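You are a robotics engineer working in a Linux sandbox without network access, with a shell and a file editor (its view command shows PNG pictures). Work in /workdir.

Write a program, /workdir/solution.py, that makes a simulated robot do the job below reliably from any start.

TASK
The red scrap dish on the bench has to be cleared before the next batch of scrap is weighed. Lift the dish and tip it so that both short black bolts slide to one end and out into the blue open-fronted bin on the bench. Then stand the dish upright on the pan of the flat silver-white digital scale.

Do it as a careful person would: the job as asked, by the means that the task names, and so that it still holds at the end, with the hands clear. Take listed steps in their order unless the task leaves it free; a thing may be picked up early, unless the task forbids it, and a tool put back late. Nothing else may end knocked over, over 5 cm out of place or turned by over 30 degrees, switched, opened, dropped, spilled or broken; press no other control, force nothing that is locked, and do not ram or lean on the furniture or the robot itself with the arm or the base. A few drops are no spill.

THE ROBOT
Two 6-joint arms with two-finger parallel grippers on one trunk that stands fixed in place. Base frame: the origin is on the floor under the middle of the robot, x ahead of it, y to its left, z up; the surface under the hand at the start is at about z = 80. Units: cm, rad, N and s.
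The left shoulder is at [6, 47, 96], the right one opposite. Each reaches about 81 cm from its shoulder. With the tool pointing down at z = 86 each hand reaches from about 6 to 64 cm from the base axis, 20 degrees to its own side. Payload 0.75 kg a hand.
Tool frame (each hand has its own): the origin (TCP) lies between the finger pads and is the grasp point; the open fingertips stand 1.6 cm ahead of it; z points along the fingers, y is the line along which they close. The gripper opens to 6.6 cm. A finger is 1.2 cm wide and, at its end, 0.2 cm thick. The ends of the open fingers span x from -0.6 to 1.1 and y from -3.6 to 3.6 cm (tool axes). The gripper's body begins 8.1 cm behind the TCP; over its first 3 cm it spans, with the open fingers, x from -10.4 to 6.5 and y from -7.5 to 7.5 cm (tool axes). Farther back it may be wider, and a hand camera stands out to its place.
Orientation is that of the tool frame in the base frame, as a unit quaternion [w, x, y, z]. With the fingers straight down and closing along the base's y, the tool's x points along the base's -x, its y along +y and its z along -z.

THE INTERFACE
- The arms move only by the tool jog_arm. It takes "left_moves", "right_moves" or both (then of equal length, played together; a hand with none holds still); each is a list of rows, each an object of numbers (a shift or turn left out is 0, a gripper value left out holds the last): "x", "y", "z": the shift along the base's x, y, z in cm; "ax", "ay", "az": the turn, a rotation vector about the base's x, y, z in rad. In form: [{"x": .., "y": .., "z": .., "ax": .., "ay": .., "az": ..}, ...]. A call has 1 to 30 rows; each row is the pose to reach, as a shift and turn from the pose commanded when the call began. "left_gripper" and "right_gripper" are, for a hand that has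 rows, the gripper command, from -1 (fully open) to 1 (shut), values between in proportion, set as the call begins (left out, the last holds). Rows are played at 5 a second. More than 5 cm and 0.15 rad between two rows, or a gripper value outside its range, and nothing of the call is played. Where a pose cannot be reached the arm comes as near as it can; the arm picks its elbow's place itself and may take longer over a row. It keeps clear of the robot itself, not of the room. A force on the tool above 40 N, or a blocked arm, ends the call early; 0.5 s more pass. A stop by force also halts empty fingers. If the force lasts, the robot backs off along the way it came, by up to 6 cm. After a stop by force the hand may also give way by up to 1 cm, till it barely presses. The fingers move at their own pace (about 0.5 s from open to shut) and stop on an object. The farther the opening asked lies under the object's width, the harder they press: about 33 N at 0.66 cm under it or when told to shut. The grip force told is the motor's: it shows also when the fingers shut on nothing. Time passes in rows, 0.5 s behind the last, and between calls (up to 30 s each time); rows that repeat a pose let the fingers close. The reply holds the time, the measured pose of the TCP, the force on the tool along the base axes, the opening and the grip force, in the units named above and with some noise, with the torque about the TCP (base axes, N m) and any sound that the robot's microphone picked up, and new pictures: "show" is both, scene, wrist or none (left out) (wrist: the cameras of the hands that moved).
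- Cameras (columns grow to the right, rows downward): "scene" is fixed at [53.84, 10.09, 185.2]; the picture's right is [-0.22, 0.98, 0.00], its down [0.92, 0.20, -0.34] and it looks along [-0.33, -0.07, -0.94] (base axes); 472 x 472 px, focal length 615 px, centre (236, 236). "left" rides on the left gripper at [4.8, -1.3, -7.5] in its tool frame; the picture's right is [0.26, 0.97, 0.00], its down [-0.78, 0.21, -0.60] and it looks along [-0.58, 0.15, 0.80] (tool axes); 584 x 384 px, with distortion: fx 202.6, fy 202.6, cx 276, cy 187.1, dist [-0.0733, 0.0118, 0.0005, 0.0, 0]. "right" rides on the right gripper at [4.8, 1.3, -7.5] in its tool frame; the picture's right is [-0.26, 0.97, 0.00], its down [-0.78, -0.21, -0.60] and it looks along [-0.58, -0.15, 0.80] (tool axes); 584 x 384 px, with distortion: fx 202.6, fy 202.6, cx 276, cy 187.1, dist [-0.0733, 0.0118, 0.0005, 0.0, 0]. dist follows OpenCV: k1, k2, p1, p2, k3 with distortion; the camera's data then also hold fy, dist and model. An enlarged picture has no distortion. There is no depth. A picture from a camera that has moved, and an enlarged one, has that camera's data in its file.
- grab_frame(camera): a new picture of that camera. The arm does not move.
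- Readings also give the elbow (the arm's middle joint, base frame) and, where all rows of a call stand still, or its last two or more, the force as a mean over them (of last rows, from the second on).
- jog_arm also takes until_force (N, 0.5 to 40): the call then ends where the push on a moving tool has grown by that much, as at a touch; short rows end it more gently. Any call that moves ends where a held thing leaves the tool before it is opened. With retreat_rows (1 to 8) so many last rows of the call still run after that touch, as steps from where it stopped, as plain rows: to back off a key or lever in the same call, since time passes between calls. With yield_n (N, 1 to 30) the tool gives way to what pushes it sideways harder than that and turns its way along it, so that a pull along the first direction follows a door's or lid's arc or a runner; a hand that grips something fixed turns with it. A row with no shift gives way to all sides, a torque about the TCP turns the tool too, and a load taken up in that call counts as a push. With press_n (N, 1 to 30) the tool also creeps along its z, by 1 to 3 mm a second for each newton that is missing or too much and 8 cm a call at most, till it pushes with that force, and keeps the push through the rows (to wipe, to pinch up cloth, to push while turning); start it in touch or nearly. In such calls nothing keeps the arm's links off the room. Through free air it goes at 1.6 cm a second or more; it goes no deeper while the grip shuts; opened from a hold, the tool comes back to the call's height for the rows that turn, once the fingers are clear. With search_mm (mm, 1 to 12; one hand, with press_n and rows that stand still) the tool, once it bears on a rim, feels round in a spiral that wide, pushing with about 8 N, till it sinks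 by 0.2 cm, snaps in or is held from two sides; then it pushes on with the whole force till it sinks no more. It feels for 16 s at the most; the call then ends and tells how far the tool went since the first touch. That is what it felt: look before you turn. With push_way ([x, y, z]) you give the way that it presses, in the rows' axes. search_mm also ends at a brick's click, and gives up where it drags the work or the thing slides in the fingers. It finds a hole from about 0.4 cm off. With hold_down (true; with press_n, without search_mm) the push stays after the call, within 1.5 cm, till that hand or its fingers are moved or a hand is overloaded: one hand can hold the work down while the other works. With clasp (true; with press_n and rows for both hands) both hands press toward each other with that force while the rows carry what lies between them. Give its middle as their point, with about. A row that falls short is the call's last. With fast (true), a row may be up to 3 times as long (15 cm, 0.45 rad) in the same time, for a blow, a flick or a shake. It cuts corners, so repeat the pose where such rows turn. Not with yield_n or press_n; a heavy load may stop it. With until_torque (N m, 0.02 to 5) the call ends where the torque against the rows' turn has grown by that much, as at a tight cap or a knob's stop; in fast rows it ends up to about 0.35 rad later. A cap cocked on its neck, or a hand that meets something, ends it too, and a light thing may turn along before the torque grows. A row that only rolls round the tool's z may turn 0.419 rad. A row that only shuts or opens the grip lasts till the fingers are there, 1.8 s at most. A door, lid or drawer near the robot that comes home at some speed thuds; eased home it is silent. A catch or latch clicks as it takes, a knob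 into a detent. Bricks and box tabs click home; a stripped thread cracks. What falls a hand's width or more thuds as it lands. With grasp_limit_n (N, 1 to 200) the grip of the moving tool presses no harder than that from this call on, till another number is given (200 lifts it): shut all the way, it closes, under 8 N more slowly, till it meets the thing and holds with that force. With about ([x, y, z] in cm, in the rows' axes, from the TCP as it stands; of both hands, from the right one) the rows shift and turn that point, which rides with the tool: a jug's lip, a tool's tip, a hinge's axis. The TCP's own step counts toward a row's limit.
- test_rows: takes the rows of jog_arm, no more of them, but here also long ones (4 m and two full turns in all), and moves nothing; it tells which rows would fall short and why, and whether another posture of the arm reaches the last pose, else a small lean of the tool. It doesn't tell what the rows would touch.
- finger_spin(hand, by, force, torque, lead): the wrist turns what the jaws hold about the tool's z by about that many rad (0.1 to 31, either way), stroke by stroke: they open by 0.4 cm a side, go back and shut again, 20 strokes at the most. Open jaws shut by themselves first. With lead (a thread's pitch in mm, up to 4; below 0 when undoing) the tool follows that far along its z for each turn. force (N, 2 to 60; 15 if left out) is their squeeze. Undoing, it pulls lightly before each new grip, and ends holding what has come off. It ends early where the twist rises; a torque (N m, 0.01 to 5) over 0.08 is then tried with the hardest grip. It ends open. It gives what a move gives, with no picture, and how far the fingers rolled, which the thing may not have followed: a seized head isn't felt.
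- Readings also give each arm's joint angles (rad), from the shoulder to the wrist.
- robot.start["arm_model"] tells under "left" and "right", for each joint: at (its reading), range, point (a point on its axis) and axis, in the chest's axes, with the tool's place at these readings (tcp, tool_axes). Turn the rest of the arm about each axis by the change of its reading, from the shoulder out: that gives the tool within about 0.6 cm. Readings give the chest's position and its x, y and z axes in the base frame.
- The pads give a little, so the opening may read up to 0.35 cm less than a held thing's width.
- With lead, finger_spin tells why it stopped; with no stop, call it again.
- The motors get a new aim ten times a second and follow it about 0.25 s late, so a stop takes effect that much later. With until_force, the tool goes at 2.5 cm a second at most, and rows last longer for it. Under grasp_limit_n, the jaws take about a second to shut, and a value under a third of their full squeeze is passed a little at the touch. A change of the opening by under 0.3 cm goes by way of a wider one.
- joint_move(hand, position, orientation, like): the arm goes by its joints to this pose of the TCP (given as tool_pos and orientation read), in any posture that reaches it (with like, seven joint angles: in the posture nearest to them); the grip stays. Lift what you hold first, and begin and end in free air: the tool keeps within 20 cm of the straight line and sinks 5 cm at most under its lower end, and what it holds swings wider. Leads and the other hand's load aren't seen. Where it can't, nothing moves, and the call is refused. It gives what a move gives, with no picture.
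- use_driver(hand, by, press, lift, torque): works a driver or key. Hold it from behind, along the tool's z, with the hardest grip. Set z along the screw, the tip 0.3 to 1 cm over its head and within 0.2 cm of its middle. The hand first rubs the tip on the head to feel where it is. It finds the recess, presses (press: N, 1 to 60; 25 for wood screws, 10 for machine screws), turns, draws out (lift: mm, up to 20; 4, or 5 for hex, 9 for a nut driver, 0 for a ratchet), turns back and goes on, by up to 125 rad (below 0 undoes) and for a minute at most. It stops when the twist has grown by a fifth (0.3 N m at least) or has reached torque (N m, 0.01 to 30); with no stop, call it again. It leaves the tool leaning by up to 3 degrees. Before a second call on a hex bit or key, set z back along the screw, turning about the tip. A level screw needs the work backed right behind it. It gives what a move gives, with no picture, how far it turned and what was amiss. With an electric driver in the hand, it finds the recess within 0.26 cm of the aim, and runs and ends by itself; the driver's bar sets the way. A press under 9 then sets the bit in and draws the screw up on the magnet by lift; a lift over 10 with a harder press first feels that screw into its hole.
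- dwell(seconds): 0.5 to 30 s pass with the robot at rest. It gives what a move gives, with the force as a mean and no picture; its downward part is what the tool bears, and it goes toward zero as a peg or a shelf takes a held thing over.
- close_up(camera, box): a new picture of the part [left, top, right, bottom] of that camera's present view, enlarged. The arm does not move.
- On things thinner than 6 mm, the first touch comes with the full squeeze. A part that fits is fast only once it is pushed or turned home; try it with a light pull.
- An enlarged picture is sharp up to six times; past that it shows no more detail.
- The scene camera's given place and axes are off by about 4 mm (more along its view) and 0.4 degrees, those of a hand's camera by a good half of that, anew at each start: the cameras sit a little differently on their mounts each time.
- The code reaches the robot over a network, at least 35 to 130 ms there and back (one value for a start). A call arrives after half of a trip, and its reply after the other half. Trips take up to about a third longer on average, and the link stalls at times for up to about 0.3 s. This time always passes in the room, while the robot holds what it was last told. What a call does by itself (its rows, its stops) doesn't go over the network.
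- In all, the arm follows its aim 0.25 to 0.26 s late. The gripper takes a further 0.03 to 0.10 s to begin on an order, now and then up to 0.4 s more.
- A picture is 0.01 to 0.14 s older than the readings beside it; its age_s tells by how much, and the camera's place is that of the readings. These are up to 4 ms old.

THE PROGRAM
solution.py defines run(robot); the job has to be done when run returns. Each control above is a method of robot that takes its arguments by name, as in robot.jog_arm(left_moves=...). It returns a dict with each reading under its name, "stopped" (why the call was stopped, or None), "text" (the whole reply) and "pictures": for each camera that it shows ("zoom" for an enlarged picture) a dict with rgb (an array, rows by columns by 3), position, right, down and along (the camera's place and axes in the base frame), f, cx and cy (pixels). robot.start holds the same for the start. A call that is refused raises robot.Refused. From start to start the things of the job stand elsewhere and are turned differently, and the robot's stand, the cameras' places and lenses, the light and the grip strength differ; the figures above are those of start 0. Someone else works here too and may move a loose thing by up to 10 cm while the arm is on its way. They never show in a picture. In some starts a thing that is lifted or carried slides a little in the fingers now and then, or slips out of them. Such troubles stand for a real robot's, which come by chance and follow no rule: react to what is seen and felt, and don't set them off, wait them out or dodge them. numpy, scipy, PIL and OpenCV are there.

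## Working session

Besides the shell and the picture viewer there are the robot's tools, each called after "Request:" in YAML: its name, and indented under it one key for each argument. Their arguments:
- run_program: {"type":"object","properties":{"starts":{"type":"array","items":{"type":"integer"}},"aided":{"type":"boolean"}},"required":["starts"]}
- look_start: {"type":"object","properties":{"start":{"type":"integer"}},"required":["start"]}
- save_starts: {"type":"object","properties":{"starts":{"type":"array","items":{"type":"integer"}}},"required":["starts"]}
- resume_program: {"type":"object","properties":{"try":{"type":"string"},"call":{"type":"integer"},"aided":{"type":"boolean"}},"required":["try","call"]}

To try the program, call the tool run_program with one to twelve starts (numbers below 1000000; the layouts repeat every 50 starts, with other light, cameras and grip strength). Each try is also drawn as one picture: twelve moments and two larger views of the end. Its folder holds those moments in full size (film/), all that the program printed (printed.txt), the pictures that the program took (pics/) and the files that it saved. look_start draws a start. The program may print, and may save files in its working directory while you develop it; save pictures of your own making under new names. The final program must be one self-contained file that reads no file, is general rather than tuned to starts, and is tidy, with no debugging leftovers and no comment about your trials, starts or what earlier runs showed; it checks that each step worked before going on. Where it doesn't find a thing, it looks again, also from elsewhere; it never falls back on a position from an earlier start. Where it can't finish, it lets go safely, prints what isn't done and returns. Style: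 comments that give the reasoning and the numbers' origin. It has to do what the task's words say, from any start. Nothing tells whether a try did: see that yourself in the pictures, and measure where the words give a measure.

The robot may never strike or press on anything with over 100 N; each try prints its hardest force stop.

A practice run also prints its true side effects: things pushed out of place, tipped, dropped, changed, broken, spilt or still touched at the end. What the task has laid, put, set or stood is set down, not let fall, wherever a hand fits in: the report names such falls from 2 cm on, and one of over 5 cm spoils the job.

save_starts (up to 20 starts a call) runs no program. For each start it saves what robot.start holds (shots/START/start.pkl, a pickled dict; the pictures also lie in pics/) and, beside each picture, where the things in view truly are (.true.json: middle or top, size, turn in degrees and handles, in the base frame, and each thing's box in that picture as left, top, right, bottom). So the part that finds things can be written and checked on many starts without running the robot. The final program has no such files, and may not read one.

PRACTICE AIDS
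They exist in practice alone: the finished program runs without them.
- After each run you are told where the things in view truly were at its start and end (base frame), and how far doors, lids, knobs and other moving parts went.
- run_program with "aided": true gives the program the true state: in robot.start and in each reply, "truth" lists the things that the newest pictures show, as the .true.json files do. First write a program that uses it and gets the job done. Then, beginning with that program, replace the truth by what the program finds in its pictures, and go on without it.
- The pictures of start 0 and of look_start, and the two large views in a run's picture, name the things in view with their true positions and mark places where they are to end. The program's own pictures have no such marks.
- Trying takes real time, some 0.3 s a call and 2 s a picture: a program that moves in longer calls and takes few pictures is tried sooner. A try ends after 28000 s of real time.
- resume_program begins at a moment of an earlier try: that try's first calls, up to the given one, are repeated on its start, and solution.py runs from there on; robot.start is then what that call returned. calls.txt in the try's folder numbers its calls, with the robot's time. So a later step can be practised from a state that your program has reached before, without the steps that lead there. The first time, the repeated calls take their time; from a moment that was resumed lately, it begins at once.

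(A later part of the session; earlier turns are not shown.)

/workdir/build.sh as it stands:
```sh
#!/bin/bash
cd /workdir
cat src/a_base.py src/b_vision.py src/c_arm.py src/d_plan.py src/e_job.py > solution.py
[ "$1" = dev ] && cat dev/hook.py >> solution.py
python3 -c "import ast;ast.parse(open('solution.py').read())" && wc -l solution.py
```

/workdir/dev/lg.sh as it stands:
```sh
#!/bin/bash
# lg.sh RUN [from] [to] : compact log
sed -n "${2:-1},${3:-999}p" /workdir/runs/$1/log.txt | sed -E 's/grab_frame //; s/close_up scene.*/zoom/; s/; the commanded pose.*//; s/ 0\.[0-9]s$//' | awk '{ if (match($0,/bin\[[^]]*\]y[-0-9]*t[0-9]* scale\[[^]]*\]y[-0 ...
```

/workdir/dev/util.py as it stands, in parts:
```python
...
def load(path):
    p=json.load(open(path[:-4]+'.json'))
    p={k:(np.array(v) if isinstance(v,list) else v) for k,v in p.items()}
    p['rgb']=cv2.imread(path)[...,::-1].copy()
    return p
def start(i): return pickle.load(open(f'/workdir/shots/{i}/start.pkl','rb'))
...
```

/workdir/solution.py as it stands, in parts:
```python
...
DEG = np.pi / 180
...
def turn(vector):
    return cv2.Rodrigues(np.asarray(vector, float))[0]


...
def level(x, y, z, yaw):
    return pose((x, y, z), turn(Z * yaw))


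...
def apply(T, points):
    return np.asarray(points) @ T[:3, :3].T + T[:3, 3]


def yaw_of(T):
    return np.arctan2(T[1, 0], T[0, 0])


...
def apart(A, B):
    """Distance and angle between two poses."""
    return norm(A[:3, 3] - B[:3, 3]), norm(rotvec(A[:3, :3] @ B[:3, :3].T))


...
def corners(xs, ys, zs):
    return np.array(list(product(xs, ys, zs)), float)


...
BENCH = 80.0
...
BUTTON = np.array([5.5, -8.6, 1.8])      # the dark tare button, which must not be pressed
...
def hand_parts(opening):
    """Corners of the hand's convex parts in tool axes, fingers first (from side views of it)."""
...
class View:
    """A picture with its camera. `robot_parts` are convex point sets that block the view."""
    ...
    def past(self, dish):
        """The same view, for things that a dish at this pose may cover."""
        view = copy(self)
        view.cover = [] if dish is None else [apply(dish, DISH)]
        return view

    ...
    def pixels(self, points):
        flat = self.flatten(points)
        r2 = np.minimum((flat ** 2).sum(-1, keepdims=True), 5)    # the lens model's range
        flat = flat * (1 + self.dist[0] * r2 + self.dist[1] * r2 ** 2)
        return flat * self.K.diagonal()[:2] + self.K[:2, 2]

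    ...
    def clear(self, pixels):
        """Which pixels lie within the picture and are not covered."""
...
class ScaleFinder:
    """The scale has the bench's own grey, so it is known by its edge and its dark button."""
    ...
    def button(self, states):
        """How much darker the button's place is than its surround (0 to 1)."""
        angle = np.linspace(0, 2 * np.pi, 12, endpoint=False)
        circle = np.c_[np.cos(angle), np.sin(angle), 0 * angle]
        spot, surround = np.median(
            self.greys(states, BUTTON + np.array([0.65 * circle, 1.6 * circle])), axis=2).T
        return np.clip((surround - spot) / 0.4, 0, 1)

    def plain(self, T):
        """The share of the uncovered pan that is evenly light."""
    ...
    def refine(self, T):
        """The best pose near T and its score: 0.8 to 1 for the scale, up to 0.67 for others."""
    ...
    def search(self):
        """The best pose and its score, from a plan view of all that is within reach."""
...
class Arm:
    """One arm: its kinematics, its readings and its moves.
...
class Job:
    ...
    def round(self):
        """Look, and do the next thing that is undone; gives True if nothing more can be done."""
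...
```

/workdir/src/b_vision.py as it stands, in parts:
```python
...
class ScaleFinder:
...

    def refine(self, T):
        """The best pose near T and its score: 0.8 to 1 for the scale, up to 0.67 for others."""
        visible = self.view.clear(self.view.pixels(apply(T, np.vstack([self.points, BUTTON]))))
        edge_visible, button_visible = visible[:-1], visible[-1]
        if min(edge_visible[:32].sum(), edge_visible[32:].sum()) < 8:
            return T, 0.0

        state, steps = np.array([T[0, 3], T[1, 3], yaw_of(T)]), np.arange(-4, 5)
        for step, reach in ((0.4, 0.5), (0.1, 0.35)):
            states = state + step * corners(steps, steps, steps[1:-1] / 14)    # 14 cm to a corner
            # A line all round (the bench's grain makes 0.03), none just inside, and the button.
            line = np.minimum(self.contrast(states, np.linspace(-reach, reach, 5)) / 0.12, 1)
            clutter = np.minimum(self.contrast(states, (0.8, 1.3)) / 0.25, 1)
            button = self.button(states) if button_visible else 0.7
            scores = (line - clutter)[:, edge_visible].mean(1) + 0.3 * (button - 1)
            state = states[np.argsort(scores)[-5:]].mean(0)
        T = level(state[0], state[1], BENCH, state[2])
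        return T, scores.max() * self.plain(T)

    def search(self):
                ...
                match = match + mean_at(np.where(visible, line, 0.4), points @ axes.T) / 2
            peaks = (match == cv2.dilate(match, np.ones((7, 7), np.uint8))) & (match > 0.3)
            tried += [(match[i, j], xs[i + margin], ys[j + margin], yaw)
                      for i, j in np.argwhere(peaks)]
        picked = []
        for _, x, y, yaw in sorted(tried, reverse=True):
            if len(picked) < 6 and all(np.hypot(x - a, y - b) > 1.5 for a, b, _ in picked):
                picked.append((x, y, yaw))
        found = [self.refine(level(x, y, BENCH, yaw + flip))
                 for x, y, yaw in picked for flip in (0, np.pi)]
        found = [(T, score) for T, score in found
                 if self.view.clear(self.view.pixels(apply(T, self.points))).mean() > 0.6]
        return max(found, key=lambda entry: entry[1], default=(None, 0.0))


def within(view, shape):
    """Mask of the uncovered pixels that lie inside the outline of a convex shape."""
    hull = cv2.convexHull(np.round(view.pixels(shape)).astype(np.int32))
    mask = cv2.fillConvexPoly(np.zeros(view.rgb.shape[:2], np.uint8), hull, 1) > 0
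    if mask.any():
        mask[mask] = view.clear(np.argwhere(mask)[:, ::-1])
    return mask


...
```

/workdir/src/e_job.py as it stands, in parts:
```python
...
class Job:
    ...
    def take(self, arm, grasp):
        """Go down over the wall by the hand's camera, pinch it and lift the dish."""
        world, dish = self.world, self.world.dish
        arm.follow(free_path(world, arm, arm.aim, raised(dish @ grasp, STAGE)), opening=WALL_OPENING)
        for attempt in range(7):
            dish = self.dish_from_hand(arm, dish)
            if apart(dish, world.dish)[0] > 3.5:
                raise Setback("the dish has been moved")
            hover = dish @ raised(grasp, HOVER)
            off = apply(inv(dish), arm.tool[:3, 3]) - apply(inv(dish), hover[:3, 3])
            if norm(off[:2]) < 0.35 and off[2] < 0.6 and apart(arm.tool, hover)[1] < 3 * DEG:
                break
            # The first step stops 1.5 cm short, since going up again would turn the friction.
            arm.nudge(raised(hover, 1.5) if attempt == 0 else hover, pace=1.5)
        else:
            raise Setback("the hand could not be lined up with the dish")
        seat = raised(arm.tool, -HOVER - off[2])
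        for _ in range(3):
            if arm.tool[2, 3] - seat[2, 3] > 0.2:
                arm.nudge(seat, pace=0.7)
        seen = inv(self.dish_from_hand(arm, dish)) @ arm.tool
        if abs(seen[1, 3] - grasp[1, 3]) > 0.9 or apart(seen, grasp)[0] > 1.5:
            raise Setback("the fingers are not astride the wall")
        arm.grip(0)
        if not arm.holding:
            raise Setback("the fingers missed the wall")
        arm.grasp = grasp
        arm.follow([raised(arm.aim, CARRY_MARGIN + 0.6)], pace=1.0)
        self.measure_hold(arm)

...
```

View /workdir/dev/m.png

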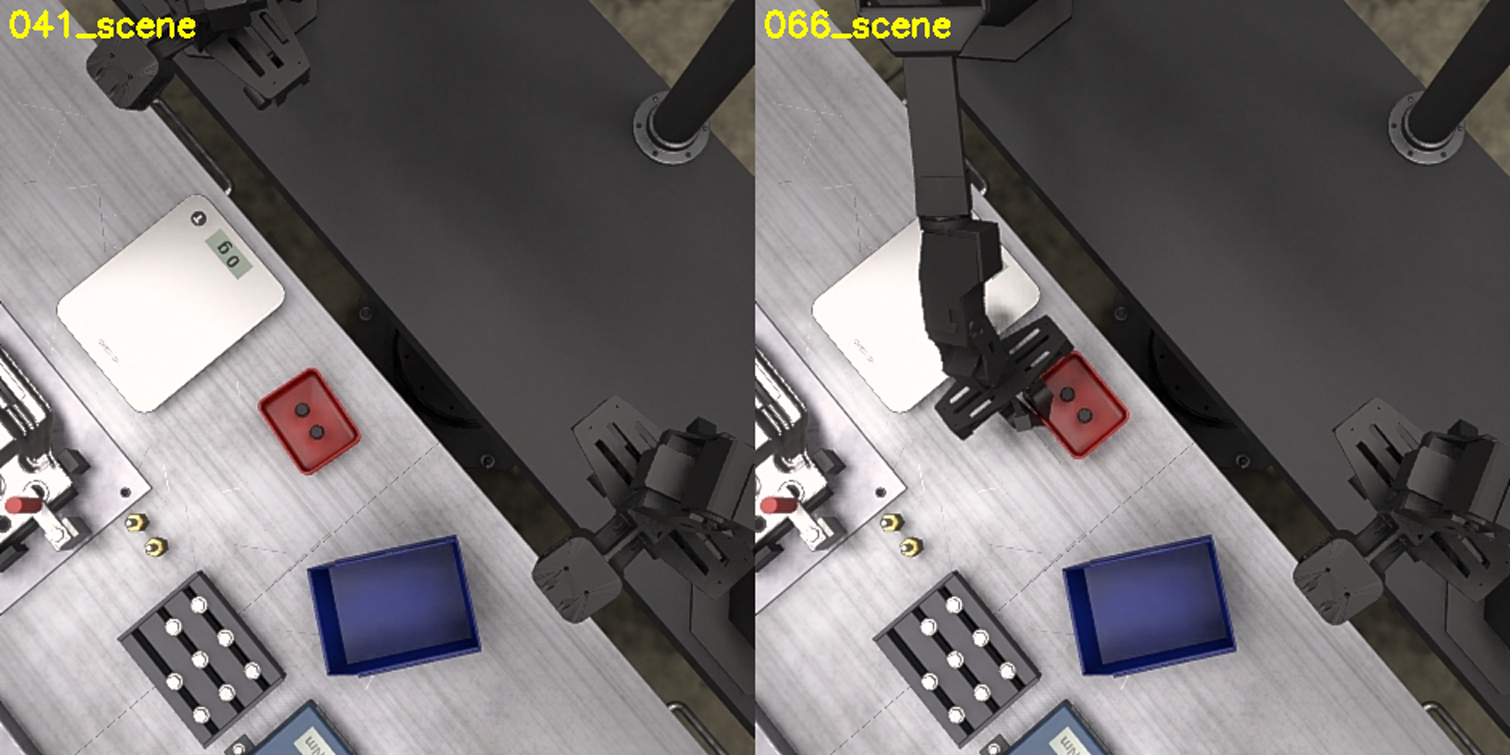

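```bash
cd /workdir && cat dev/util.py dev/hook.py; cat dev/t16.py; ls dev runs | head -150 | tr '\n' ' '
```

```text
import json,cv2,numpy as np,pickle,glob,os
np.set_printoptions(precision=2,suppress=True,linewidth=160)
def load(path):
    p=json.load(open(path[:-4]+'.json'))
    p={k:(np.array(v) if isinstance(v,list) else v) for k,v in p.items()}
    p['rgb']=cv2.imread(path)[...,::-1].copy()
    return p
def start(i): return pickle.load(open(f'/workdir/shots/{i}/start.pkl','rb'))
def truth(i):
    t={}
    for c in ['scene','left','right']:
        for th in json.load(open(f'/workdir/shots/{i}/pics/000_{c}.true.json'))['things']: t[th['name']]=th
    return t


# ======== dev hook
import time as _time, pickle as _pickle
_run = run
_LOG = []
def _say(*a):
    _LOG.append(' '.join(str(x) for x in a))
def _r(v, n=1): return np.round(np.asarray(v, float), n).tolist()
class _Spy:
    def __init__(self, robot):
        self._robot = robot; self.start = robot.start; self.Refused = robot.Refused; self.n = 0; self.last = {}; self.note(robot.start)
    def note(self, r):
        for t in r.get('truth', []) or []:
            if t['name'] in ('scrap dish', 'reject bin', 'digital scale'):
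                self.last[t['name']] = t
        self.bolts = [t for t in r.get('truth', []) or [] if t['name'] == 'short reject bolt'] or getattr(self, 'bolts', [])
    def __getattr__(self, name):
        f = getattr(self._robot, name)
        def call(**k):
            r = f(**k); self.n += 1; self.note(r)
            if name == 'jog_arm':
                s = 'left' if 'left_moves' in k else 'right'
                _say('   ', self.n, s[0], len(k[s + '_moves']), 't', r.get('clock'), r[s + '_tool_pos'], 'F', r[s + '_contact_force'], 'q', _r(np.array(r[s + '_joint angles'])[4:], 2), 'w', r[s + '_gripper_width'], r[s + '_gripper_force'], r['stopped'] or '', [l for l in r['text'].split('\n') if 'heard' in l] or '')
            elif name in ('grab_frame', 'close_up'):
                _say('   ', self.n, name, k.get('camera'), self.state())
            return r
        return call
    def state(self):
        return ' '.join(f"{n.split()[1]}{_r(t['centre'])}y{t['yaw']:.0f}t{t['tilt']:.0f}" for n, t in self.last.items()) + ' b' + str([_r(b['centre']) for b in self.bolts])
def _wrap(owner, name, show):
    f = owner[name] if isinstance(owner, dict) else getattr(owner, name)
    def g(*a, **k):
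        t0 = _time.process_time()
        if show is None: _say('>', name, *[x.side for x in a if isinstance(x, Arm)])
        r = f(*a, **k)
        if show: _say('  =', name, show(r, a), '%.1fs' % (_time.process_time() - t0))
        return r
    if isinstance(owner, dict): owner[name] = g
    else: setattr(owner, name, g)
def _P(T): return None if T is None else f"{_r(T[:3, 3])}y{np.degrees(yaw_of(T)):.0f}t{np.degrees(tilt_of(T)):.0f}"
def _G(G): return None if G is None else f"{_r(G[:3, 3])} lean {np.degrees(np.arctan2(G[0, 2], -G[2, 2])):.0f} roll {np.degrees(np.arcsin(G[1, 2])):.0f} twist {np.degrees(np.arcsin(G[1, 0])):.0f}"
for _n in ('round', 'take', 'tip', 'lower', 'stand', 'count_binned', 'give_up', 'fetch_bolt', 'right_dish'):
    if hasattr(Job, _n): _wrap(Job, _n, None)
_wrap(globals(), 'track', lambda r, a: f"{a[1].name} {_P(r[0])} {r[1]:.2f}")
_wrap(globals(), 'find_standing', lambda r, a: f"{a[1].name} {_P(r[0])} {r[1]:.2f}")
_wrap(globals(), 'bolts_in_dish', lambda r, a: _r(r))
_wrap(globals(), 'bolts_in_bin', lambda r, a: _r(r))
_wrap(Job, 'take', lambda r, a: _G(a[2]))
_wrap(ScaleFinder, 'search', lambda r, a: f"{_P(r[0])} {r[1]:.2f}")
_wrap(Job, 'scale_moved', lambda r, a: r)
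_wrap(Job, 'bin_moved', lambda r, a: r)
_wrap(Job, 'true_offset', lambda r, a: f"{_r(r)} seen in bin {_r(apply(inv(a[0].world.bin), apply(a[2].dish, a[3]) + r))}")
_wrap(Job, 'find_scale', lambda r, a: _P(r))
_wrap(Job, 'measure_hold', lambda r, a: _G(a[1].grasp))
_OFF = []
_to = Job.true_offset
def _to2(self, view, arm, point, *a):
    cu = self.robot._robot.close_up; got = []
    real = self.close_up
    def spy(*x):
        v = real(*x); got.append(v); return v
    self.close_up = spy
    try: r = _to(self, view, arm, point, *a)
    finally: del self.close_up
    v = got[0]
    _OFF.append(dict(rgb=v.rgb.astype(np.float16), T=v.T, K=v.K, parts=v.robot_parts, dish=arm.dish, point=point, bin=self.world.bin, scale=self.world.scale, truth=dict(self.robot.last)))
    return r
Job.true_offset = _to2
_Si = Setback.__init__
def _init(self, *a): _say('!!!', *a); _Si(self, *a)
Setback.__init__ = _init
_JOGS = []
_jog = Arm.jog
def _jog2(self, poses, *a, **k):
    q = lambda: np.delete(self.reading[self.side + '_joint angles'], 2)
    q0, aim0 = q(), self.aim
    _jog(self, poses, *a, **k)
    if self.grasp is not None and tilt_of(self.dish) > 1.0 and 'truth' in self.robot.start:
        self.robot.note(self.robot._robot.grab_frame(camera='scene')); L = self.robot.last
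        if 'reject bin' in L:
            B = level(*L['reject bin']['centre'][:2], 80, L['reject bin']['yaw'] * DEG); e = np.sign(self.grasp[0, 0])
            lip = np.array(L['scrap dish']['centre']) + self.dish[:3, :3] @ (5 * e, 0, 1.5)
            w = apply(inv(B), lip); rd = apply(inv(B), apply(self.dish, (5 * e, 0, 3))); am = apply(inv(B), apply(self.aim @ inv(self.grasp), (5 * e, 0, 3)))
            _say('LIP tilt', round(np.degrees(tilt_of(self.dish))), L['scrap dish']['tilt'], 'true', _r(w), 'read', _r(rd), 'aim', _r(am), 'axis', _r(B[:3, :3].T @ self.dish[:3, 1], 2), 'bolts', [_r(apply(inv(B), b['centre'])) for b in self.robot.bolts])
    _JOGS.append(dict(side=self.side, q0=q0, q1=q(), cmd=self.inverse([aim0] + list(poses))[0], tool=self.tool, aim=self.aim, qt=self.inverse([self.tool])[0][0], F=self.reading[self.side + '_contact_force']))
Arm.jog = _jog2
def run(robot):
    spy = _Spy(robot)
    try: _run(spy)
    finally:
        _say('END', spy.state())
        _pickle.dump(_OFF, open('off.pkl', 'wb'))
        _pickle.dump(_JOGS, open('jogs.pkl', 'wb'))
        open('log.txt', 'w').write('\n'.join(_LOG) + '\n')
import sys; sys.path[:0]=['/workdir','/workdir/dev']
from util import *
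import solution as S
from solution import *
class R: pass
r=R(); r.start=start(19)
arm=Arm(r,'left')
w=World(bin=level(43.0,16.4,80,3*DEG),scale=level(35.5,-21.8,80,-91*DEG)); w.back=46.5
J=pickle.load(open('/workdir/runs/011_start19/jogs.pkl','rb'))
tool=J[-1]['tool']; print(tool, arm.leeway([tool]))
g=pinch(-1,1,0,19*DEG); g[:3,3]=(0.1,3.6,3.2)
d=tool@inv(g); print(d[:3,3],np.degrees(yaw_of(d)),np.degrees(tilt_of(d)))
lv=level(*d[:3,3],yaw_of(d)); print('lev',arm.leeway([lv@g]),arm.inverse([lv@g]))
for s in bench_spots(w)[:12]:
    print(s[:3,3],np.degrees(yaw_of(s)),can_hold(w,arm,s,g),carry_path(w,arm,g,d,raised(s,3.7)) is not None)
dev: exp1.py exp2.py exp3.py fr.py geo.py hook.py kin.py lg.sh lib0.py lib1.py lip.py m.png mc.py mont.py src_v1 t1.py t10.py t11.py t12.py t13.py t14.py t15.py t16.py t17.py t18.py t19.py t2.py t3.py t4.py t5.py t6.py t7.py t8.py t9.py tab.py util.py  runs: 002_start1 003_start0 004_start0 005_start0 006_start1 006_start2 007_start1 007_start13 007_start18 007_start19 007_start4 007_start6 007_start7 007_start9 008_start0 008_start1 009_start0 009_start1 010_start2 010_start3 010_start4 010_start5 010_start6 010_start7 010_start8 010_start9 011_start10 011_start11 011_start12 011_start13 011_start14 011_start15 011_start16 011_start17 011_start18 011_start19 012_start12 012_start14 012_start17 012_start19 013_start53 013_start56 013_start64 013_start65 013_start67 013_start69 014_start53 014_start57 014_start59 014_start62 014_start64 014_start67 014_start68 014_start69 
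```

```bash
cd /workdir && grep -h "search\|scale_moved" runs/01[0-4]_*/log.txt | cut -c1-80 | sort | uniq -c | sort -rn | head -70
```

```text
     47   = scale_moved False 0.1s
     16   = scale_moved False 0.2s
      4   = search [31.8, -0.6, 80.0]y-180t0 0.37 2.8s
      2   = search [40.7, -17.0, 80.0]y-90t0 0.97 3.1s
      2   = search [40.7, -17.0, 80.0]y-90t0 0.96 3.2s
      2   = search [40.7, -17.0, 80.0]y-90t0 0.96 3.1s
      2   = search [37.0, -5.9, 80.0]y-180t0 0.38 3.1s
      2   = search [37.0, -5.9, 80.0]y-180t0 0.38 3.0s
      2   = search [36.1, -21.7, 80.0]y-90t0 0.96 3.3s
      2   = search [31.8, -0.6, 80.0]y-180t0 0.37 2.7s
      1   = search [45.7, -5.6, 80.0]y-1t0 0.45 2.6s
      1   = search [44.7, -2.4, 80.0]y2t0 0.37 4.6s
      1   = search [44.6, -2.4, 80.0]y1t0 0.37 4.5s
      1   = search [44.6, -2.3, 80.0]y1t0 0.38 4.7s
      1   = search [44.6, -2.3, 80.0]y1t0 0.37 4.5s
      1   = search [44.6, -2.3, 80.0]y1t0 0.37 4.1s
      1   = search [44.6, -2.3, 80.0]y1t0 0.37 4.0s
      1   = search [44.6, -2.3, 80.0]y1t0 0.37 3.4s
      1   = search [44.6, -2.3, 80.0]y1t0 0.37 2.3s
      1   = search [41.2, -27.2, 80.0]y-90t0 0.86 3.1s
      1   = search [41.2, -15.9, 80.0]y-90t0 0.95 4.0s
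      1   = search [41.1, -27.1, 80.0]y-90t0 0.86 3.5s
      1   = search [41.1, -27.1, 80.0]y-90t0 0.86 3.4s
      1   = search [41.1, -27.1, 80.0]y-90t0 0.86 3.1s
      1   = search [40.9, -16.3, 80.0]y-90t0 0.95 3.7s
      1   = search [40.9, -16.3, 80.0]y-90t0 0.95 3.2s
      1   = search [40.8, -17.6, 80.0]y-90t0 0.96 4.7s
      1   = search [40.8, -17.6, 80.0]y-90t0 0.96 4.4s
      1   = search [40.8, -17.6, 80.0]y-90t0 0.96 4.3s
      1   = search [40.8, -17.6, 80.0]y-90t0 0.96 2.4s
      1   = search [40.8, -17.5, 80.0]y-90t0 0.96 4.3s
      1   = search [40.7, -22.3, 80.0]y-90t0 0.97 2.6s
      1   = search [40.7, -17.0, 80.0]y-90t0 0.97 3.2s
      1   = search [40.7, -17.0, 80.0]y-90t0 0.97 3.0s
      1   = search [40.7, -17.0, 80.0]y-90t0 0.97 2.8s
      1   = search [40.7, -17.0, 80.0]y-90t0 0.97 2.5s
      1   = search [40.7, -17.0, 80.0]y-90t0 0.97 2.2s
      1   = search [40.7, -17.0, 80.0]y-90t0 0.96 2.9s
      1   = search [40.7, -16.9, 80.0]y-90t0 0.96 2.9s
      1   = search [40.6, -22.4, 80.0]y-90t0 0.97 2.7s
      1   = search [40.6, -22.4, 80.0]y-90t0 0.97 2.4s
      1   = search [40.6, -22.3, 80.0]y-90t0 0.97 2.7s
      1   = search [40.6, -22.0, 80.0]y-89t0 0.92 3.0s
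      1   = search [40.6, -22.0, 80.0]y-89t0 0.91 2.9s
      1   = search [40.6, -22.0, 80.0]y-89t0 0.83 3.1s
      1   = search [37.0, -5.9, 80.0]y-180t0 0.38 3.2s
      1   = search [37.0, -5.9, 80.0]y-180t0 0.38 2.8s
      1   = search [37.0, -5.9, 80.0]y-180t0 0.38 1.8s
      1   = search [37.0, -5.9, 80.0]y-180t0 0.38 1.7s
      1   = search [36.4, -16.5, 80.0]y-91t0 0.82 3.0s
      1   = search [36.4, -16.4, 80.0]y-91t0 0.82 3.3s
      1   = search [36.4, -16.4, 80.0]y-91t0 0.82 3.0s
      1   = search [36.4, -16.4, 80.0]y-91t0 0.77 2.4s
      1   = search [36.3, -17.4, 80.0]y-90t0 0.97 3.7s
      1   = search [36.3, -16.5, 80.0]y-91t0 0.82 3.5s
      1   = search [36.3, -16.5, 80.0]y-91t0 0.81 3.5s
      1   = search [36.2, -21.7, 80.0]y-90t0 0.96 3.2s
      1   = search [36.2, -21.7, 80.0]y-90t0 0.96 2.2s
      1   = search [36.2, -21.7, 80.0]y-89t0 0.96 3.1s
      1   = search [36.2, -21.7, 80.0]y-89t0 0.93 2.7s
      1   = search [36.2, -21.6, 80.0]y-89t0 0.93 2.5s
      1   = search [36.1, -22.9, 80.0]y-90t0 0.96 4.8s
      1   = search [36.1, -22.9, 80.0]y-90t0 0.96 4.3s
      1   = search [36.1, -22.9, 80.0]y-90t0 0.95 4.0s
      1   = search [36.1, -22.3, 80.0]y-90t0 0.96 4.1s
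      1   = search [36.1, -22.3, 80.0]y-90t0 0.96 3.7s
      1   = search [36.1, -17.5, 80.0]y-89t0 0.95 3.1s
      1   = search [36.0, -26.6, 80.0]y-90t0 0.90 2.5s
      1   = search [36.0, -26.6, 80.0]y-90t0 0.89 2.6s
      1   = search [36.0, -26.6, 80.0]y-90t0 0.89 2.5s
```

```bash
cd /workdir && cat > dev/scenes.py <<'EOF'
# rebuild every scene view of past runs with the robot's parts
import sys; sys.path[:0]=['/workdir','/workdir/dev']
from util import *
import solution as S, re
from solution import *
class R: pass
def scenes(run):
    n=int(run.split('start')[1]); r=R(); r.start=start(n%50) if n%50<20 else start(0)
    arms={s:Arm(r,s) for s in ('left','right')}
    J=pickle.load(open(run+'/jogs.pkl','rb')); pics=sorted(glob.glob(run+'/pics/*_scene.png'))[1:]
    st={}; j=0; k=0; lines=open(run+'/log.txt').read().split('\n'); hold=None; out=[]; ctx=''
    for i,l in enumerate(lines):
        m=re.match(r'\s+\d+ ([lr]) \d+ t .* w ([\d.]+) ',l)
        if m:
            if j>=len(J): break
            e=J[j]; j+=1; st[e['side']]=(e,float(m.group(2)))
        if l.startswith('>'): ctx=l
        if l.startswith('LIP'): k+=1
        if re.match(r'\s+\d+ grab_frame scene',l):
            if k>=len(pics): break
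            parts=[]
            for s,(e,w) in st.items():
                a=arms[s]; q=e['q1']
                elbow=a.shoulder+a.upper*(turn(Z*a.sense*q[0])@turn(Y*(q[1]+a.crank)))[:,2]
                tool=e['tool']; cube=corners((-4,4),(-4,4),(-4,4)); wrist=apply(tool,-Z*a.hand)
                parts+=[apply(tool,p) for p in hand_parts(w)]+[np.vstack([cube+elbow,cube+o]) for o in (wrist,a.shoulder)]
            m=re.search(r'dish\[(.*?)\]y(-?\d+)t(\d+)',l); dish=None
            if m: c=eval(m.group(1)); dish=level(c[0],c[1],c[2]-1.5,int(m.group(2))*DEG)
            m=re.search(r'scale\[(.*?)\]y(-?\d+)',l); sc=None
            if m: c=eval(m.group(1)); sc=level(c[0],c[1],80,int(m.group(2))*DEG)
            out.append(dict(path=pics[k],parts=parts,dish=dish,scale=sc,ctx=ctx)); k+=1
    return out
if __name__=='__main__':
    A=[]
    for run in sorted(glob.glob('/workdir/runs/01[0-9]_*')):
        if os.path.exists(run+'/jogs.pkl'):
            s=scenes(run); A+=s; print(run[-12:],len(s),load(s[0]['path'])['position'])
    pickle.dump(A,open('/workdir/dev/scenes.pkl','wb')); print(len(A))
EOF
python3 dev/scenes.py; nproc
```

```text
s/010_start2 8 [ 54.16  22.02 186.37]
s/010_start3 17 [ 52.04  -0.63 186.4 ]
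s/010_start4 18 [ 67.02  31.15 217.45]
s/010_start5 9 [ 49.94  13.23 188.8 ]
s/010_start6 8 [ 45.1  -10.73 187.96]
s/010_start7 12 [ 66.1  -18.57 219.13]
s/010_start8 17 [ 49.91  30.7  188.19]
s/010_start9 8 [ 41.31  -7.41 228.15]
/011_start10 8 [ 44.63  -2.3  191.53]
/011_start11 7 [ 61.95  15.27 182.17]
/011_start12 8 [ 52.54  17.9  225.42]
/011_start13 7 [ 50.29  30.55 188.52]
/011_start14 38 [ 55.08  -3.86 189.13]
/011_start15 7 [ 61.48 -12.28 185.43]
/011_start16 7 [ 60.84  19.81 186.31]
/011_start17 8 [ 49.95 -10.46 187.51]
/011_start18 12 [ 54.47   6.14 186.88]
/011_start19 4 [ 54.97 -13.57 182.97]
/012_start12 9 [ 52.54  17.9  225.42]
/012_start14 9 [ 55.08  -3.86 189.13]
/012_start17 9 [ 49.95 -10.46 187.51]
/012_start19 9 [ 54.97 -13.57 182.97]
/013_start53 16 [ 33.49  10.91 188.66]
/013_start56 10 [ 52.56 -21.08 183.94]
/013_start64 11 [ 44.6  -25.29 193.01]
/013_start65 11 [ 36.19   6.61 191.84]
/013_start67 11 [ 55.56  -1.87 186.59]
/013_start69 13 [ 49.24  13.42 183.77]
/014_start53 4 [ 33.49  10.91 188.66]
/014_start57 12 [ 48.44  14.74 190.97]
/014_start59 10 [ 44.79   2.7  228.36]
/014_start62 13 [ 40.05  -6.33 226.33]
/014_start64 10 [ 44.6  -25.29 193.01]
/014_start67 10 [ 55.56  -1.87 186.59]
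/014_start68 10 [ 41.93  -3.4  188.58]
/014_start69 12 [ 49.24  13.42 183.77]
392
2
```

```bash
cd /workdir && cat > dev/t20.py <<'EOF'
import sys; sys.path[:0]=['/workdir','/workdir/dev']
from util import *
from solution import *
A=pickle.load(open('/workdir/dev/scenes.pkl','rb'))
for a in A:
    if a['scale'] is None or not ('stand' in a['ctx']): continue
    v=View('scene',load(a['path']),a['parts']).past(a['dish']); f=ScaleFinder(v)
    T,s=f.refine(a['scale'])
    vis=v.clear(v.pixels(apply(a['scale'],np.vstack([f.points,BUTTON]))))
    if s<0.8: print(a['path'][14:],a['ctx'],'%.2f'%s,'plain %.2f'%f.plain(T),vis[:32].sum(),vis[32:64].sum(),vis[-1],np.round(apart(T,a['scale']),2))
EOF
OMP_NUM_THREADS=1 python3 dev/t20.py
```

```text
013_start65/pics/094_scene.png > stand right 0.79 plain 1.00 18 32 False [0.86 0.01]
014_start53/pics/066_scene.png > stand right 0.00 plain 1.00 6 16 False [0. 0.]
014_start69/pics/021_scene.png > stand right 0.00 plain 1.00 2 9 False [0. 0.]
```

```bash
cd /workdir && python3 - <<'EOF'
p='src/b_vision.py'; s=open(p).read()
old=s[s.index("        found = [self.refine(level(x, y, BENCH, yaw + flip))"):s.index("def within(view, shape):")]
new='''        found = [self.refine(level(x, y, BENCH, yaw + flip))
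                 for x, y, yaw in picked for flip in (0, np.pi)]
        # The bench's edge and grain can pass for a few sides, so the button must be in sight.
        found = [(T, score) for T, score in found
                 if self.in_sight(T)[0].mean() > 0.6 and self.in_sight(T)[1]]
        return max(found, key=lambda entry: entry[1], default=(None, 0.0))


'''
s=s.replace(old,new)
s=s.replace('''    def refine(self, T):
        """The best pose near T and its score: 0.8 to 1 for the scale, up to 0.67 for others."""
        visible = self.view.clear(self.view.pixels(apply(T, np.vstack([self.points, BUTTON]))))
        edge_visible, button_visible = visible[:-1], visible[-1]
''','''    def in_sight(self, T):
        """Which of the edge points are uncovered, and whether the button is."""
        visible = self.view.clear(self.view.pixels(apply(T, np.vstack([self.points, BUTTON]))))
        return visible[:-1], visible[-1]

    def refine(self, T):
        """The best pose near T and its score: 0.8 to 1 for the scale, up to 0.67 for others."""
        edge_visible, button_visible = self.in_sight(T)
''')
open(p,'w').write(s)
EOF
./build.sh dev
cat > dev/t21.py <<'EOF'
import sys; sys.path[:0]=['/workdir','/workdir/dev']
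from util import *
from solution import *
A=pickle.load(open('/workdir/dev/scenes.pkl','rb'))
k=int(sys.argv[1]); seen=set()
for i,a in enumerate(A):
    run=a['path'].split('/')[3]; first=run not in seen; seen.add(run)
    if i%2!=k or a['scale'] is None or not (first or 'stand' in a['ctx']): continue
    v=View('scene',load(a['path']),a['parts']).past(a['dish']); f=ScaleFinder(v)
    allr=[]; rf=f.refine
    def spy(T):
        r=rf(T); allr.append(r); return r
    f.refine=spy
    T,s=f.search()
    false=[sc for T2,sc in allr if apart(T2,a['scale'])[0]>3 and f.in_sight(T2)[1] and f.in_sight(T2)[0].mean()>0.6]
    print(a['path'][14:],a['ctx'],'%.2f'%s,None if T is None else np.round(apart(T,a['scale']),1),'false %.2f'%max(false,default=0),flush=True)
EOF
export OMP_NUM_THREADS=1 OPENBLAS_NUM_THREADS=1; (python3 dev/t21.py 0 > dev/o0.txt & python3 dev/t21.py 1 > dev/o1.txt; wait); cat dev/o0.txt dev/o1.txt | wc -l;  cat dev/o0.txt dev/o1.txt | awk '{print $NF}' | sort -n | tail -5 | tr '\n' ' '; echo; grep -h round dev/o?.txt | awk '{print $4}' | sort -n | head -5 | tr '\n' ' '
```

```text
1383 solution.py
75
0.61 0.63 0.63 0.69 0.70 
0.81 0.85 0.86 0.88 0.89 
```

```bash
cd /workdir && W=150 dev/lg.sh 014_start57 | grep -n -B22 -A2 '!!!' | cut -c1-150 | head -70
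```

```text
101- 52 l 14 t 70.2 [16.82,23.73,111.54] F [1.3,-1.9,-7.3] q [-0.0,1.76,1.15] w 2.38 0.0  
102- 53 scene dish[34.8,4.3,81.5]y-89t0 
103- = find_standing dish [35.4,4.0,80.0]y91t0 1.00
104- 54 zoom
105- = bolts_in_dish []
106- = find_standing bin [38.0,33.1,80.0]y-151t0 0.91
107- = find_scale [36.3,-17.5,80.0]y-90t0
108-> count_binned
109- 55 scene dish[34.8,4.3,81.5]y-89t0 
110- = track bin [38.0,33.1,80.0]y-151t0 0.92
111- 56 zoom
112- = bolts_in_bin [[39.1,32.0,81.2],[42.9,29.0,81.2]]
113-> take right
114- 57 r 14 t 75.3 [31.0,1.62,90.83] F [-9.8,-13.5,1.2] q [0.38,0.79,2.32] w 2.39 0.0  
115- 58 right dish[34.8,4.3,81.5]y-89t0 
116- = track dish [35.3,5.1,80.9]y92t3 1.00
117- 59 r 3 t 76.7 [31.56,3.55,88.6] F [-1.6,-2.0,5.0] q [0.5,0.66,2.21] w 2.39 0.0  
118- 60 right dish[33.8,5.4,81.5]y-89t0 
119- = track dish [35.1,5.3,80.9]y92t3 1.00
120- 61 r 2 t 77.9 [31.58,3.51,86.78] F [1.7,1.9,5.4] q [0.53,0.61,2.17] w 2.39 0.0  
121- 62 right dish[28.7,10.9,81.5]y-92t0 
122- = track dish [35.1,5.3,80.9]y92t3 0.00
123:!!! the dish is not where it was
124-> round
125- 63 r 6 t 79.9 [31.31,3.29,91.69] F [0.6,1.4,-8.6] q [0.42,0.79,2.32] w 2.39 0.0  
--
134- 67 r 15 t 88.1 [32.6,8.23,90.52] F [-10.6,-16.6,0.0] q [0.28,0.9,2.53] w 2.39 0.0  
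135- 68 right dish[28.7,10.9,81.5]y-92t0 
136- = track dish [29.1,11.6,80.9]y90t1 1.00
137- 69 r 2 t 89.3 [32.99,9.94,88.22] F [-11.3,-18.5,1.5] q [0.35,0.87,2.47] w 2.39 0.1  
138- 70 right dish[28.7,10.9,81.5]y-92t0 
139- = track dish [29.1,11.5,80.8]y90t2 1.00
140- 71 r 2 t 90.6 [33.21,10.11,87.18] F [0.4,4.0,5.6] q [0.4,0.8,2.4] w 2.39 0.1  
141- 72 right dish[28.7,10.9,81.5]y-92t0 
142- = track dish [29.2,11.4,80.8]y89t2 1.00
143- 73 r 1 t 91.7 [33.3,9.89,86.67] F [0.5,0.2,4.6] q [0.39,0.8,2.41] w 2.39 0.0  
144- 74 right dish[28.7,10.9,81.5]y-92t0 
145- = track dish [29.2,11.4,80.8]y89t2 1.00
146- 75 r 1 t 92.7 [33.11,9.3,85.42] F [5.9,9.1,1.5] q [0.38,0.77,2.42] w 2.39 0.0  
147- 76 right dish[28.7,10.9,81.5]y-92t0 
148- = track dish [29.2,11.4,80.8]y89t2 0.98
149- 77 r 1 t 93.8 [32.88,9.31,85.27] F [4.9,8.1,-4.7] q [0.38,0.77,2.42] w 2.39 0.1  
150- 78 right dish[28.7,10.9,81.5]y-92t0 
151- = track dish [29.2,11.4,80.9]y89t2 0.99
152- 79 r 1 t 95.0 [32.78,9.7,86.18] F [-1.1,-1.9,-6.7] q [0.39,0.8,2.42] w 2.39 0.0  
153- 80 right dish[28.7,10.9,81.5]y-92t0 
154- = track dish [29.2,11.4,80.8]y89t2 0.99
155- 81 r 1 t 96.0 [33.03,9.89,86.77] F [-1.2,-0.9,-6.1] q [0.39,0.81,2.42] w 2.39 0.0  
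156:!!! the hand could not be lined up with the dish
157-> round
158- 82 r 6 t 97.9 [33.3,10.17,94.26] F [1.0,1.9,-7.9] q [0.33,1.02,2.5] w 2.39 0.1  
```

```bash
cd /workdir && cat dev/o0.txt dev/o1.txt | awk '$NF>0.55' ; cat dev/o0.txt dev/o1.txt | grep -v "\[0\.[0-9] 0\. *\]\|\[0\. 0\.\]\|\[1\.[0-9] 0\. *\]\|\[1\. 0\.\]" | head -40; W=150 dev/lg.sh 014_start62 | grep -n -B32 -A2 '!!!' | cut -c1-190 | head -60
```

```text
013_start64/pics/040_scene.png > stand left 0.94 [0.8 0. ] false 0.70
013_start69/pics/003_scene.png > round 0.96 [0.2 0. ] false 0.63
013_start69/pics/021_scene.png > stand left 0.96 [0.2 0. ] false 0.61
014_start57/pics/042_scene.png > stand left 0.97 [0.4 0. ] false 0.59
014_start69/pics/003_scene.png > round 0.96 [0.2 0. ] false 0.63
013_start69/pics/122_scene.png > stand right 0.92 [0.4 0. ] false 0.69
014_start62/pics/003_scene.png > round 0.95 [0.5 0. ] false 0.56
014_start64/pics/040_scene.png > stand left 0.94 [0.8 0. ] false 0.57
014_start68/pics/041_scene.png > stand left 0.95 [1.1 0. ] false 0.56
012_start12/pics/075_scene.png > stand right 0.58 [0.8 3.1] false 0.47
014_start53/pics/066_scene.png > stand right 0.50 [21.1  1.6] false 0.50
014_start62/pics/132_scene.png > stand right 0.58 [0.5 3.1] false 0.50
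014_start64/pics/080_scene.png > stand right 0.58 [0.8 3.1] false 0.49
014_start68/pics/082_scene.png > stand right 0.60 [1.1 3.1] false 0.50
012_start14/pics/073_scene.png > stand right 0.66 [0.2 3.1] false 0.48
012_start19/pics/081_scene.png > stand right 0.67 [0.2 3.1] false 0.44
013_start56/pics/086_scene.png > stand right 0.59 [0.4 3.1] false 0.48
013_start64/pics/085_scene.png > stand right 0.57 [0.7 3.1] false 0.49
013_start65/pics/094_scene.png > stand right 0.48 [3.7 3.1] false 0.48
014_start59/pics/091_scene.png > stand right 0.60 [1.  3.1] false 0.45
014_start69/pics/021_scene.png > stand right 0.16 [19.   2.9] false 0.16
6- 4 zoom
7- = bolts_in_dish [[35.2,6.0,81.6],[35.2,3.0,81.6]]
8- = find_standing bin [42.1,33.5,80.0]y163t0 1.00
9- = search [36.1,-17.5,80.0]y-89t0 0.95 3.1s
10- = find_scale [36.1,-17.5,80.0]y-89t0 3.1s
11-> take left
12- 5 l 14 t 11.8 [31.15,6.1,91.25] F [2.3,-3.3,6.6] q [0.47,0.7,2.16] w 2.43 0.0  
13- 6 left dish[35.0,5.0,81.5]y-90t0 
14- = track dish [35.1,5.3,80.1]y89t0 1.00
15- 7 l 3 t 13.2 [31.39,6.71,87.34] F [2.6,-3.9,7.1] q [0.6,0.61,1.99] w 2.43 0.2  
16- 8 left dish[35.0,5.0,81.5]y-90t0 
17- = track dish [35.0,5.1,80.1]y88t0 1.00
18- 9 l 1 t 14.2 [31.33,6.87,85.98] F [2.2,-3.5,6.4] q [0.66,0.59,1.9] w 2.43 0.1  
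19- 10 left dish[35.0,5.0,81.5]y-90t0 
20- = track dish [35.0,5.1,80.1]y88t0 1.00
21- 11 l 5 t 15.9 [31.39,6.83,82.64] F [3.5,-2.6,6.2] q [0.76,0.52,1.78] w 2.43 0.0  
22- 12 left dish[35.0,5.0,81.5]y-90t0 
23- = track dish [34.9,5.0,80.2]y88t1 1.00
24- 13 l 5 t 17.9 [31.38,6.85,82.61] F [-0.1,0.2,6.0] q [0.76,0.52,1.79] w 0.21 29.5  
25- 14 l 5 t 19.5 [30.7,7.61,84.63] F [-2.4,2.0,-11.2] q [0.64,0.61,1.93] w 0.21 28.9  
26- 15 left dish[34.5,5.8,83.1]y-90t2  b[[34.1,7.5,82.9],[35.5,4.5,82.7]]
27- = track dish [34.1,6.1,82.2]y95t10 0.90
28- = measure_hold [2.2,3.1,2.3] lean -38 roll 8 twist 2
29- = take [1.5,3.8,2.6] lean -30 roll -0 twist 0
30- 16 scene dish[34.5,5.8,83.1]y-90t2  b[[34.3,7.1,82.9],[36.0,3.9,82.7]]
31- = track bin [42.1,33.5,80.0]y163t0 1.00
32- = bin_moved False
33- 17 l 20 t 24.7 [40.85,40.96,94.11] F [-16.0,-3.0,-2.4] q [0.5,1.57,0.92] w 0.21 29.2  
34-> tip left
35- 18 left dish[43.4,37.8,91.5]y-114t6  b[[44.2,41.8,91.0],[45.1,34.5,91.0]]
36- = track dish [43.2,37.7,90.6]y66t2 0.99
37- = measure_hold [2.1,3.6,3.4] lean -37 roll 4 twist 0
38:!!! the dish has slid too far to be tipped
39- 19 l 1 t 25.7 [40.91,41.04,94.07] F [-16.3,-2.6,-1.7] q [0.5,1.57,0.92] w 0.21 28.9  
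40-> round
```

```bash
cd /workdir && cat > dev/t22.py <<'EOF'
import sys; sys.path[:0]=['/workdir','/workdir/dev']
from util import *
from solution import *
A=pickle.load(open('/workdir/dev/scenes.pkl','rb'))
ims=[]
for a in A:
    if not any(k in a['path'] for k in ('013_start64/pics/040','013_start69/pics/003','013_start69/pics/122')): continue
    p=load(a['path']); v=View('scene',p,a['parts']).past(a['dish']); f=ScaleFinder(v)
    allr=[]; rf=f.refine
    def spy(T):
        r=rf(T); allr.append(r); return r
    f.refine=spy
    T,s=f.search(); im=cv2.resize(p['rgb'][...,::-1],None,fx=1.3,fy=1.3)
    for T2,sc in allr:
        if sc>0.55 and apart(T2,a['scale'])[0]>3:
            print(a['path'],sc,T2[:3,3],np.degrees(yaw_of(T2)),f.button(np.array([[T2[0,3],T2[1,3],yaw_of(T2)]])),f.plain(T2),f.in_sight(T2)[0].mean(),f.in_sight(T2)[1])
            for u in v.pixels(apply(T2,np.vstack([f.points,BUTTON]))): cv2.circle(im,tuple((u*1.3).astype(int)),1,(0,255,0),-1)
    ims.append(im)
cv2.imwrite('dev/m.png',np.hstack(ims))
EOF
python3 dev/t22.py
```

```text
/workdir/runs/013_start64/pics/040_scene.png 0.70035326 [36.5  3.1 80. ] 179.91814888640985 [0.04] 1.0 0.609375 True
/workdir/runs/013_start64/pics/040_scene.png 0.57108915 [39.74  0.7  80.  ] 90.29891325152612 [0.] 1.0 0.78125 True
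/workdir/runs/013_start69/pics/003_scene.png 0.6301652 [40.16 -1.52 80.  ] 177.871871046657 [0.] 1.0 0.8125 True
/workdir/runs/013_start69/pics/122_scene.png 0.6264518 [ 39.64 -22.26  80.  ] -89.01778663691859 [0.] 0.9642857142857143 0.75 False
/workdir/runs/013_start69/pics/122_scene.png 0.7899635 [ 38.64 -24.72  80.  ] 1.3096178174418815 [0.98] 1.0 0.625 False
/workdir/runs/013_start69/pics/122_scene.png 0.69121796 [ 38.64 -24.72  80.  ] -178.69038218255815 [0.06] 0.875 0.625 True
```

View /workdir/dev/m.png

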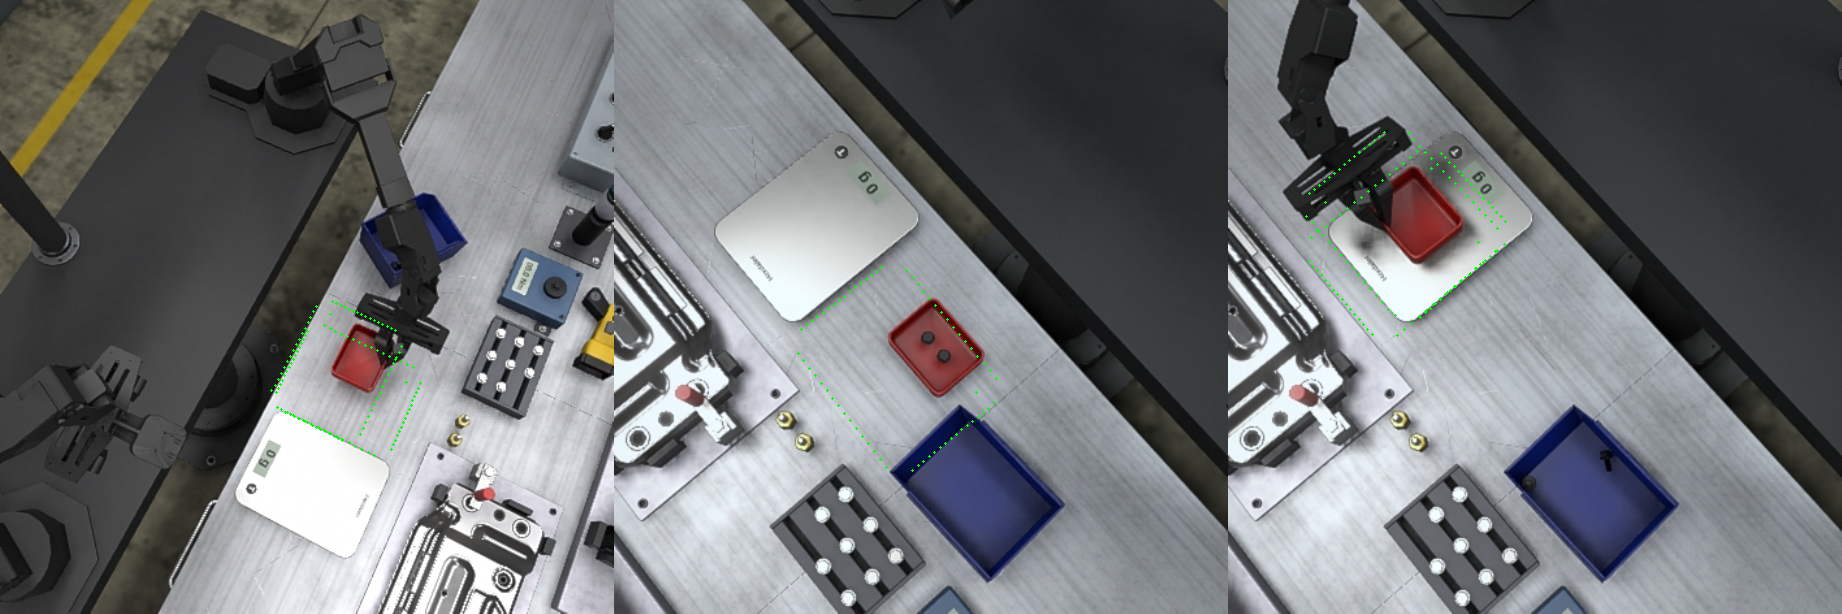

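```bash
cd /workdir && python3 - <<'EOF'
p='src/b_vision.py'; s=open(p).read()
old=s[s.index("        found = [self.refine(level(x, y, BENCH, yaw + flip))"):s.index("def within(view, shape):")]
new='''        found = [self.refine(level(x, y, BENCH, yaw + flip))
                 for x, y, yaw in picked for flip in (0, np.pi)]
        return max((entry for entry in found if self.unmistakable(entry[0])),
                   key=lambda entry: entry[1], default=(None, 0.0))

    def unmistakable(self, T):
        """The bench's edge and grain can pass for the scale's sides, but not for its button."""
        edge_visible, button_visible = self.in_sight(T)
        dark = self.button(np.array([[T[0, 3], T[1, 3], yaw_of(T)]]))[0] > 0.4
        return edge_visible.mean() > 0.6 and button_visible and dark


'''
s=s.replace(old,new)
s=s.replace("its score: 0.8 to 1 for the scale, up to 0.67 for others.","its score, which is 0.8 to 1 for the scale.")
open(p,'w').write(s)

p='src/e_job.py'; s=open(p).read()
s=s.replace('''            if norm(off[:2]) < 0.35 and off[2] < 0.6 and apart(arm.tool, hover)[1] < 3 * DEG:
                break
''','''            # Friction may keep the last millimetres from coming, so the demand eases a little.
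            if (norm(off[:2]) < 0.32 + 0.03 * attempt and off[2] < 0.6
                    and apart(arm.tool, hover)[1] < 3 * DEG):
                break
''')
open(p,'w').write(s)
EOF
./build.sh dev
cat > dev/t21.py <<'EOF'
import sys; sys.path[:0]=['/workdir','/workdir/dev']
from util import *
from solution import *
A=pickle.load(open('/workdir/dev/scenes.pkl','rb'))
k=int(sys.argv[1]); seen=set()
for i,a in enumerate(A):
    run=a['path'].split('/')[3]; first=run not in seen; seen.add(run)
    if i%2!=k or a['scale'] is None or not (first or 'stand' in a['ctx']): continue
    v=View('scene',load(a['path']),a['parts']).past(a['dish']); f=ScaleFinder(v)
    allr=[]; rf=f.refine
    def spy(T):
        r=rf(T); allr.append(r); return r
    f.refine=spy
    T,s=f.search()
    false=[sc for T2,sc in allr if (apart(T2,a['scale'])[0]>3 or apart(T2,a['scale'])[1]>.5) and f.unmistakable(T2)]
    print(a['path'][14:],a['ctx'],'%.2f'%s,None if T is None else np.round(apart(T,a['scale']),1),None if T is None else 'btn %.2f'%f.button(np.array([[T[0,3],T[1,3],yaw_of(T)]]))[0],'false %.2f'%max(false,default=0),flush=True)
EOF
export OMP_NUM_THREADS=1 OPENBLAS_NUM_THREADS=1; (python3 dev/t21.py 0 > dev/o0.txt & python3 dev/t21.py 1 > dev/o1.txt; wait); cat dev/o0.txt dev/o1.txt | awk '$NF>0'; grep -h round dev/o?.txt | awk '{print $4, $(NF-2)}' | sort -n | tr '\n' ';'
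```

```text
1389 solution.py
012_start19/pics/037_scene.png > stand left 0.91 [0.6 0. ] btn 1.00 false 0.49
013_start67/pics/041_scene.png > stand left 0.97 [0.5 0. ] btn 1.00 false 0.42
014_start57/pics/042_scene.png > stand left 0.97 [0.4 0. ] btn 1.00 false 0.59
012_start17/pics/036_scene.png > stand left 0.96 [0.4 0. ] btn 1.00 false 0.52
013_start56/pics/003_scene.png > round 0.91 [0.2 0. ] btn 1.00 false 0.22
014_start57/pics/120_scene.png > stand right 0.85 [0.8 0. ] btn 1.00 false 0.16
014_start67/pics/041_scene.png > stand left 0.97 [0.5 0. ] btn 1.00 false 0.37
014_start69/pics/080_scene.png > stand left 0.96 [0.2 0. ] btn 1.00 false 0.38
0.81 1.00;0.85 1.00;0.86 0.91;0.88 1.00;0.89 1.00;0.91 1.00;0.91 1.00;0.91 1.00;0.91 1.00;0.91 1.00;0.92 1.00;0.93 1.00;0.93 1.00;0.94 1.00;0.95 1.00;0.95 1.00;0.95 1.00;0.95 1.00;0.95 1.00;0.96 1.00;0.96 1.00;0.96 1.00;0.96 1.00;0.96 1.00;0.96 1.00;0.96 1.00;0.96 1.00;0.96 1.00;0.96 1.00;0.96 1.00;0.96 1.00;0.96 1.00;0.97 1.00;0.97 1.00;0.97 1.00;0.97 1.00;
```

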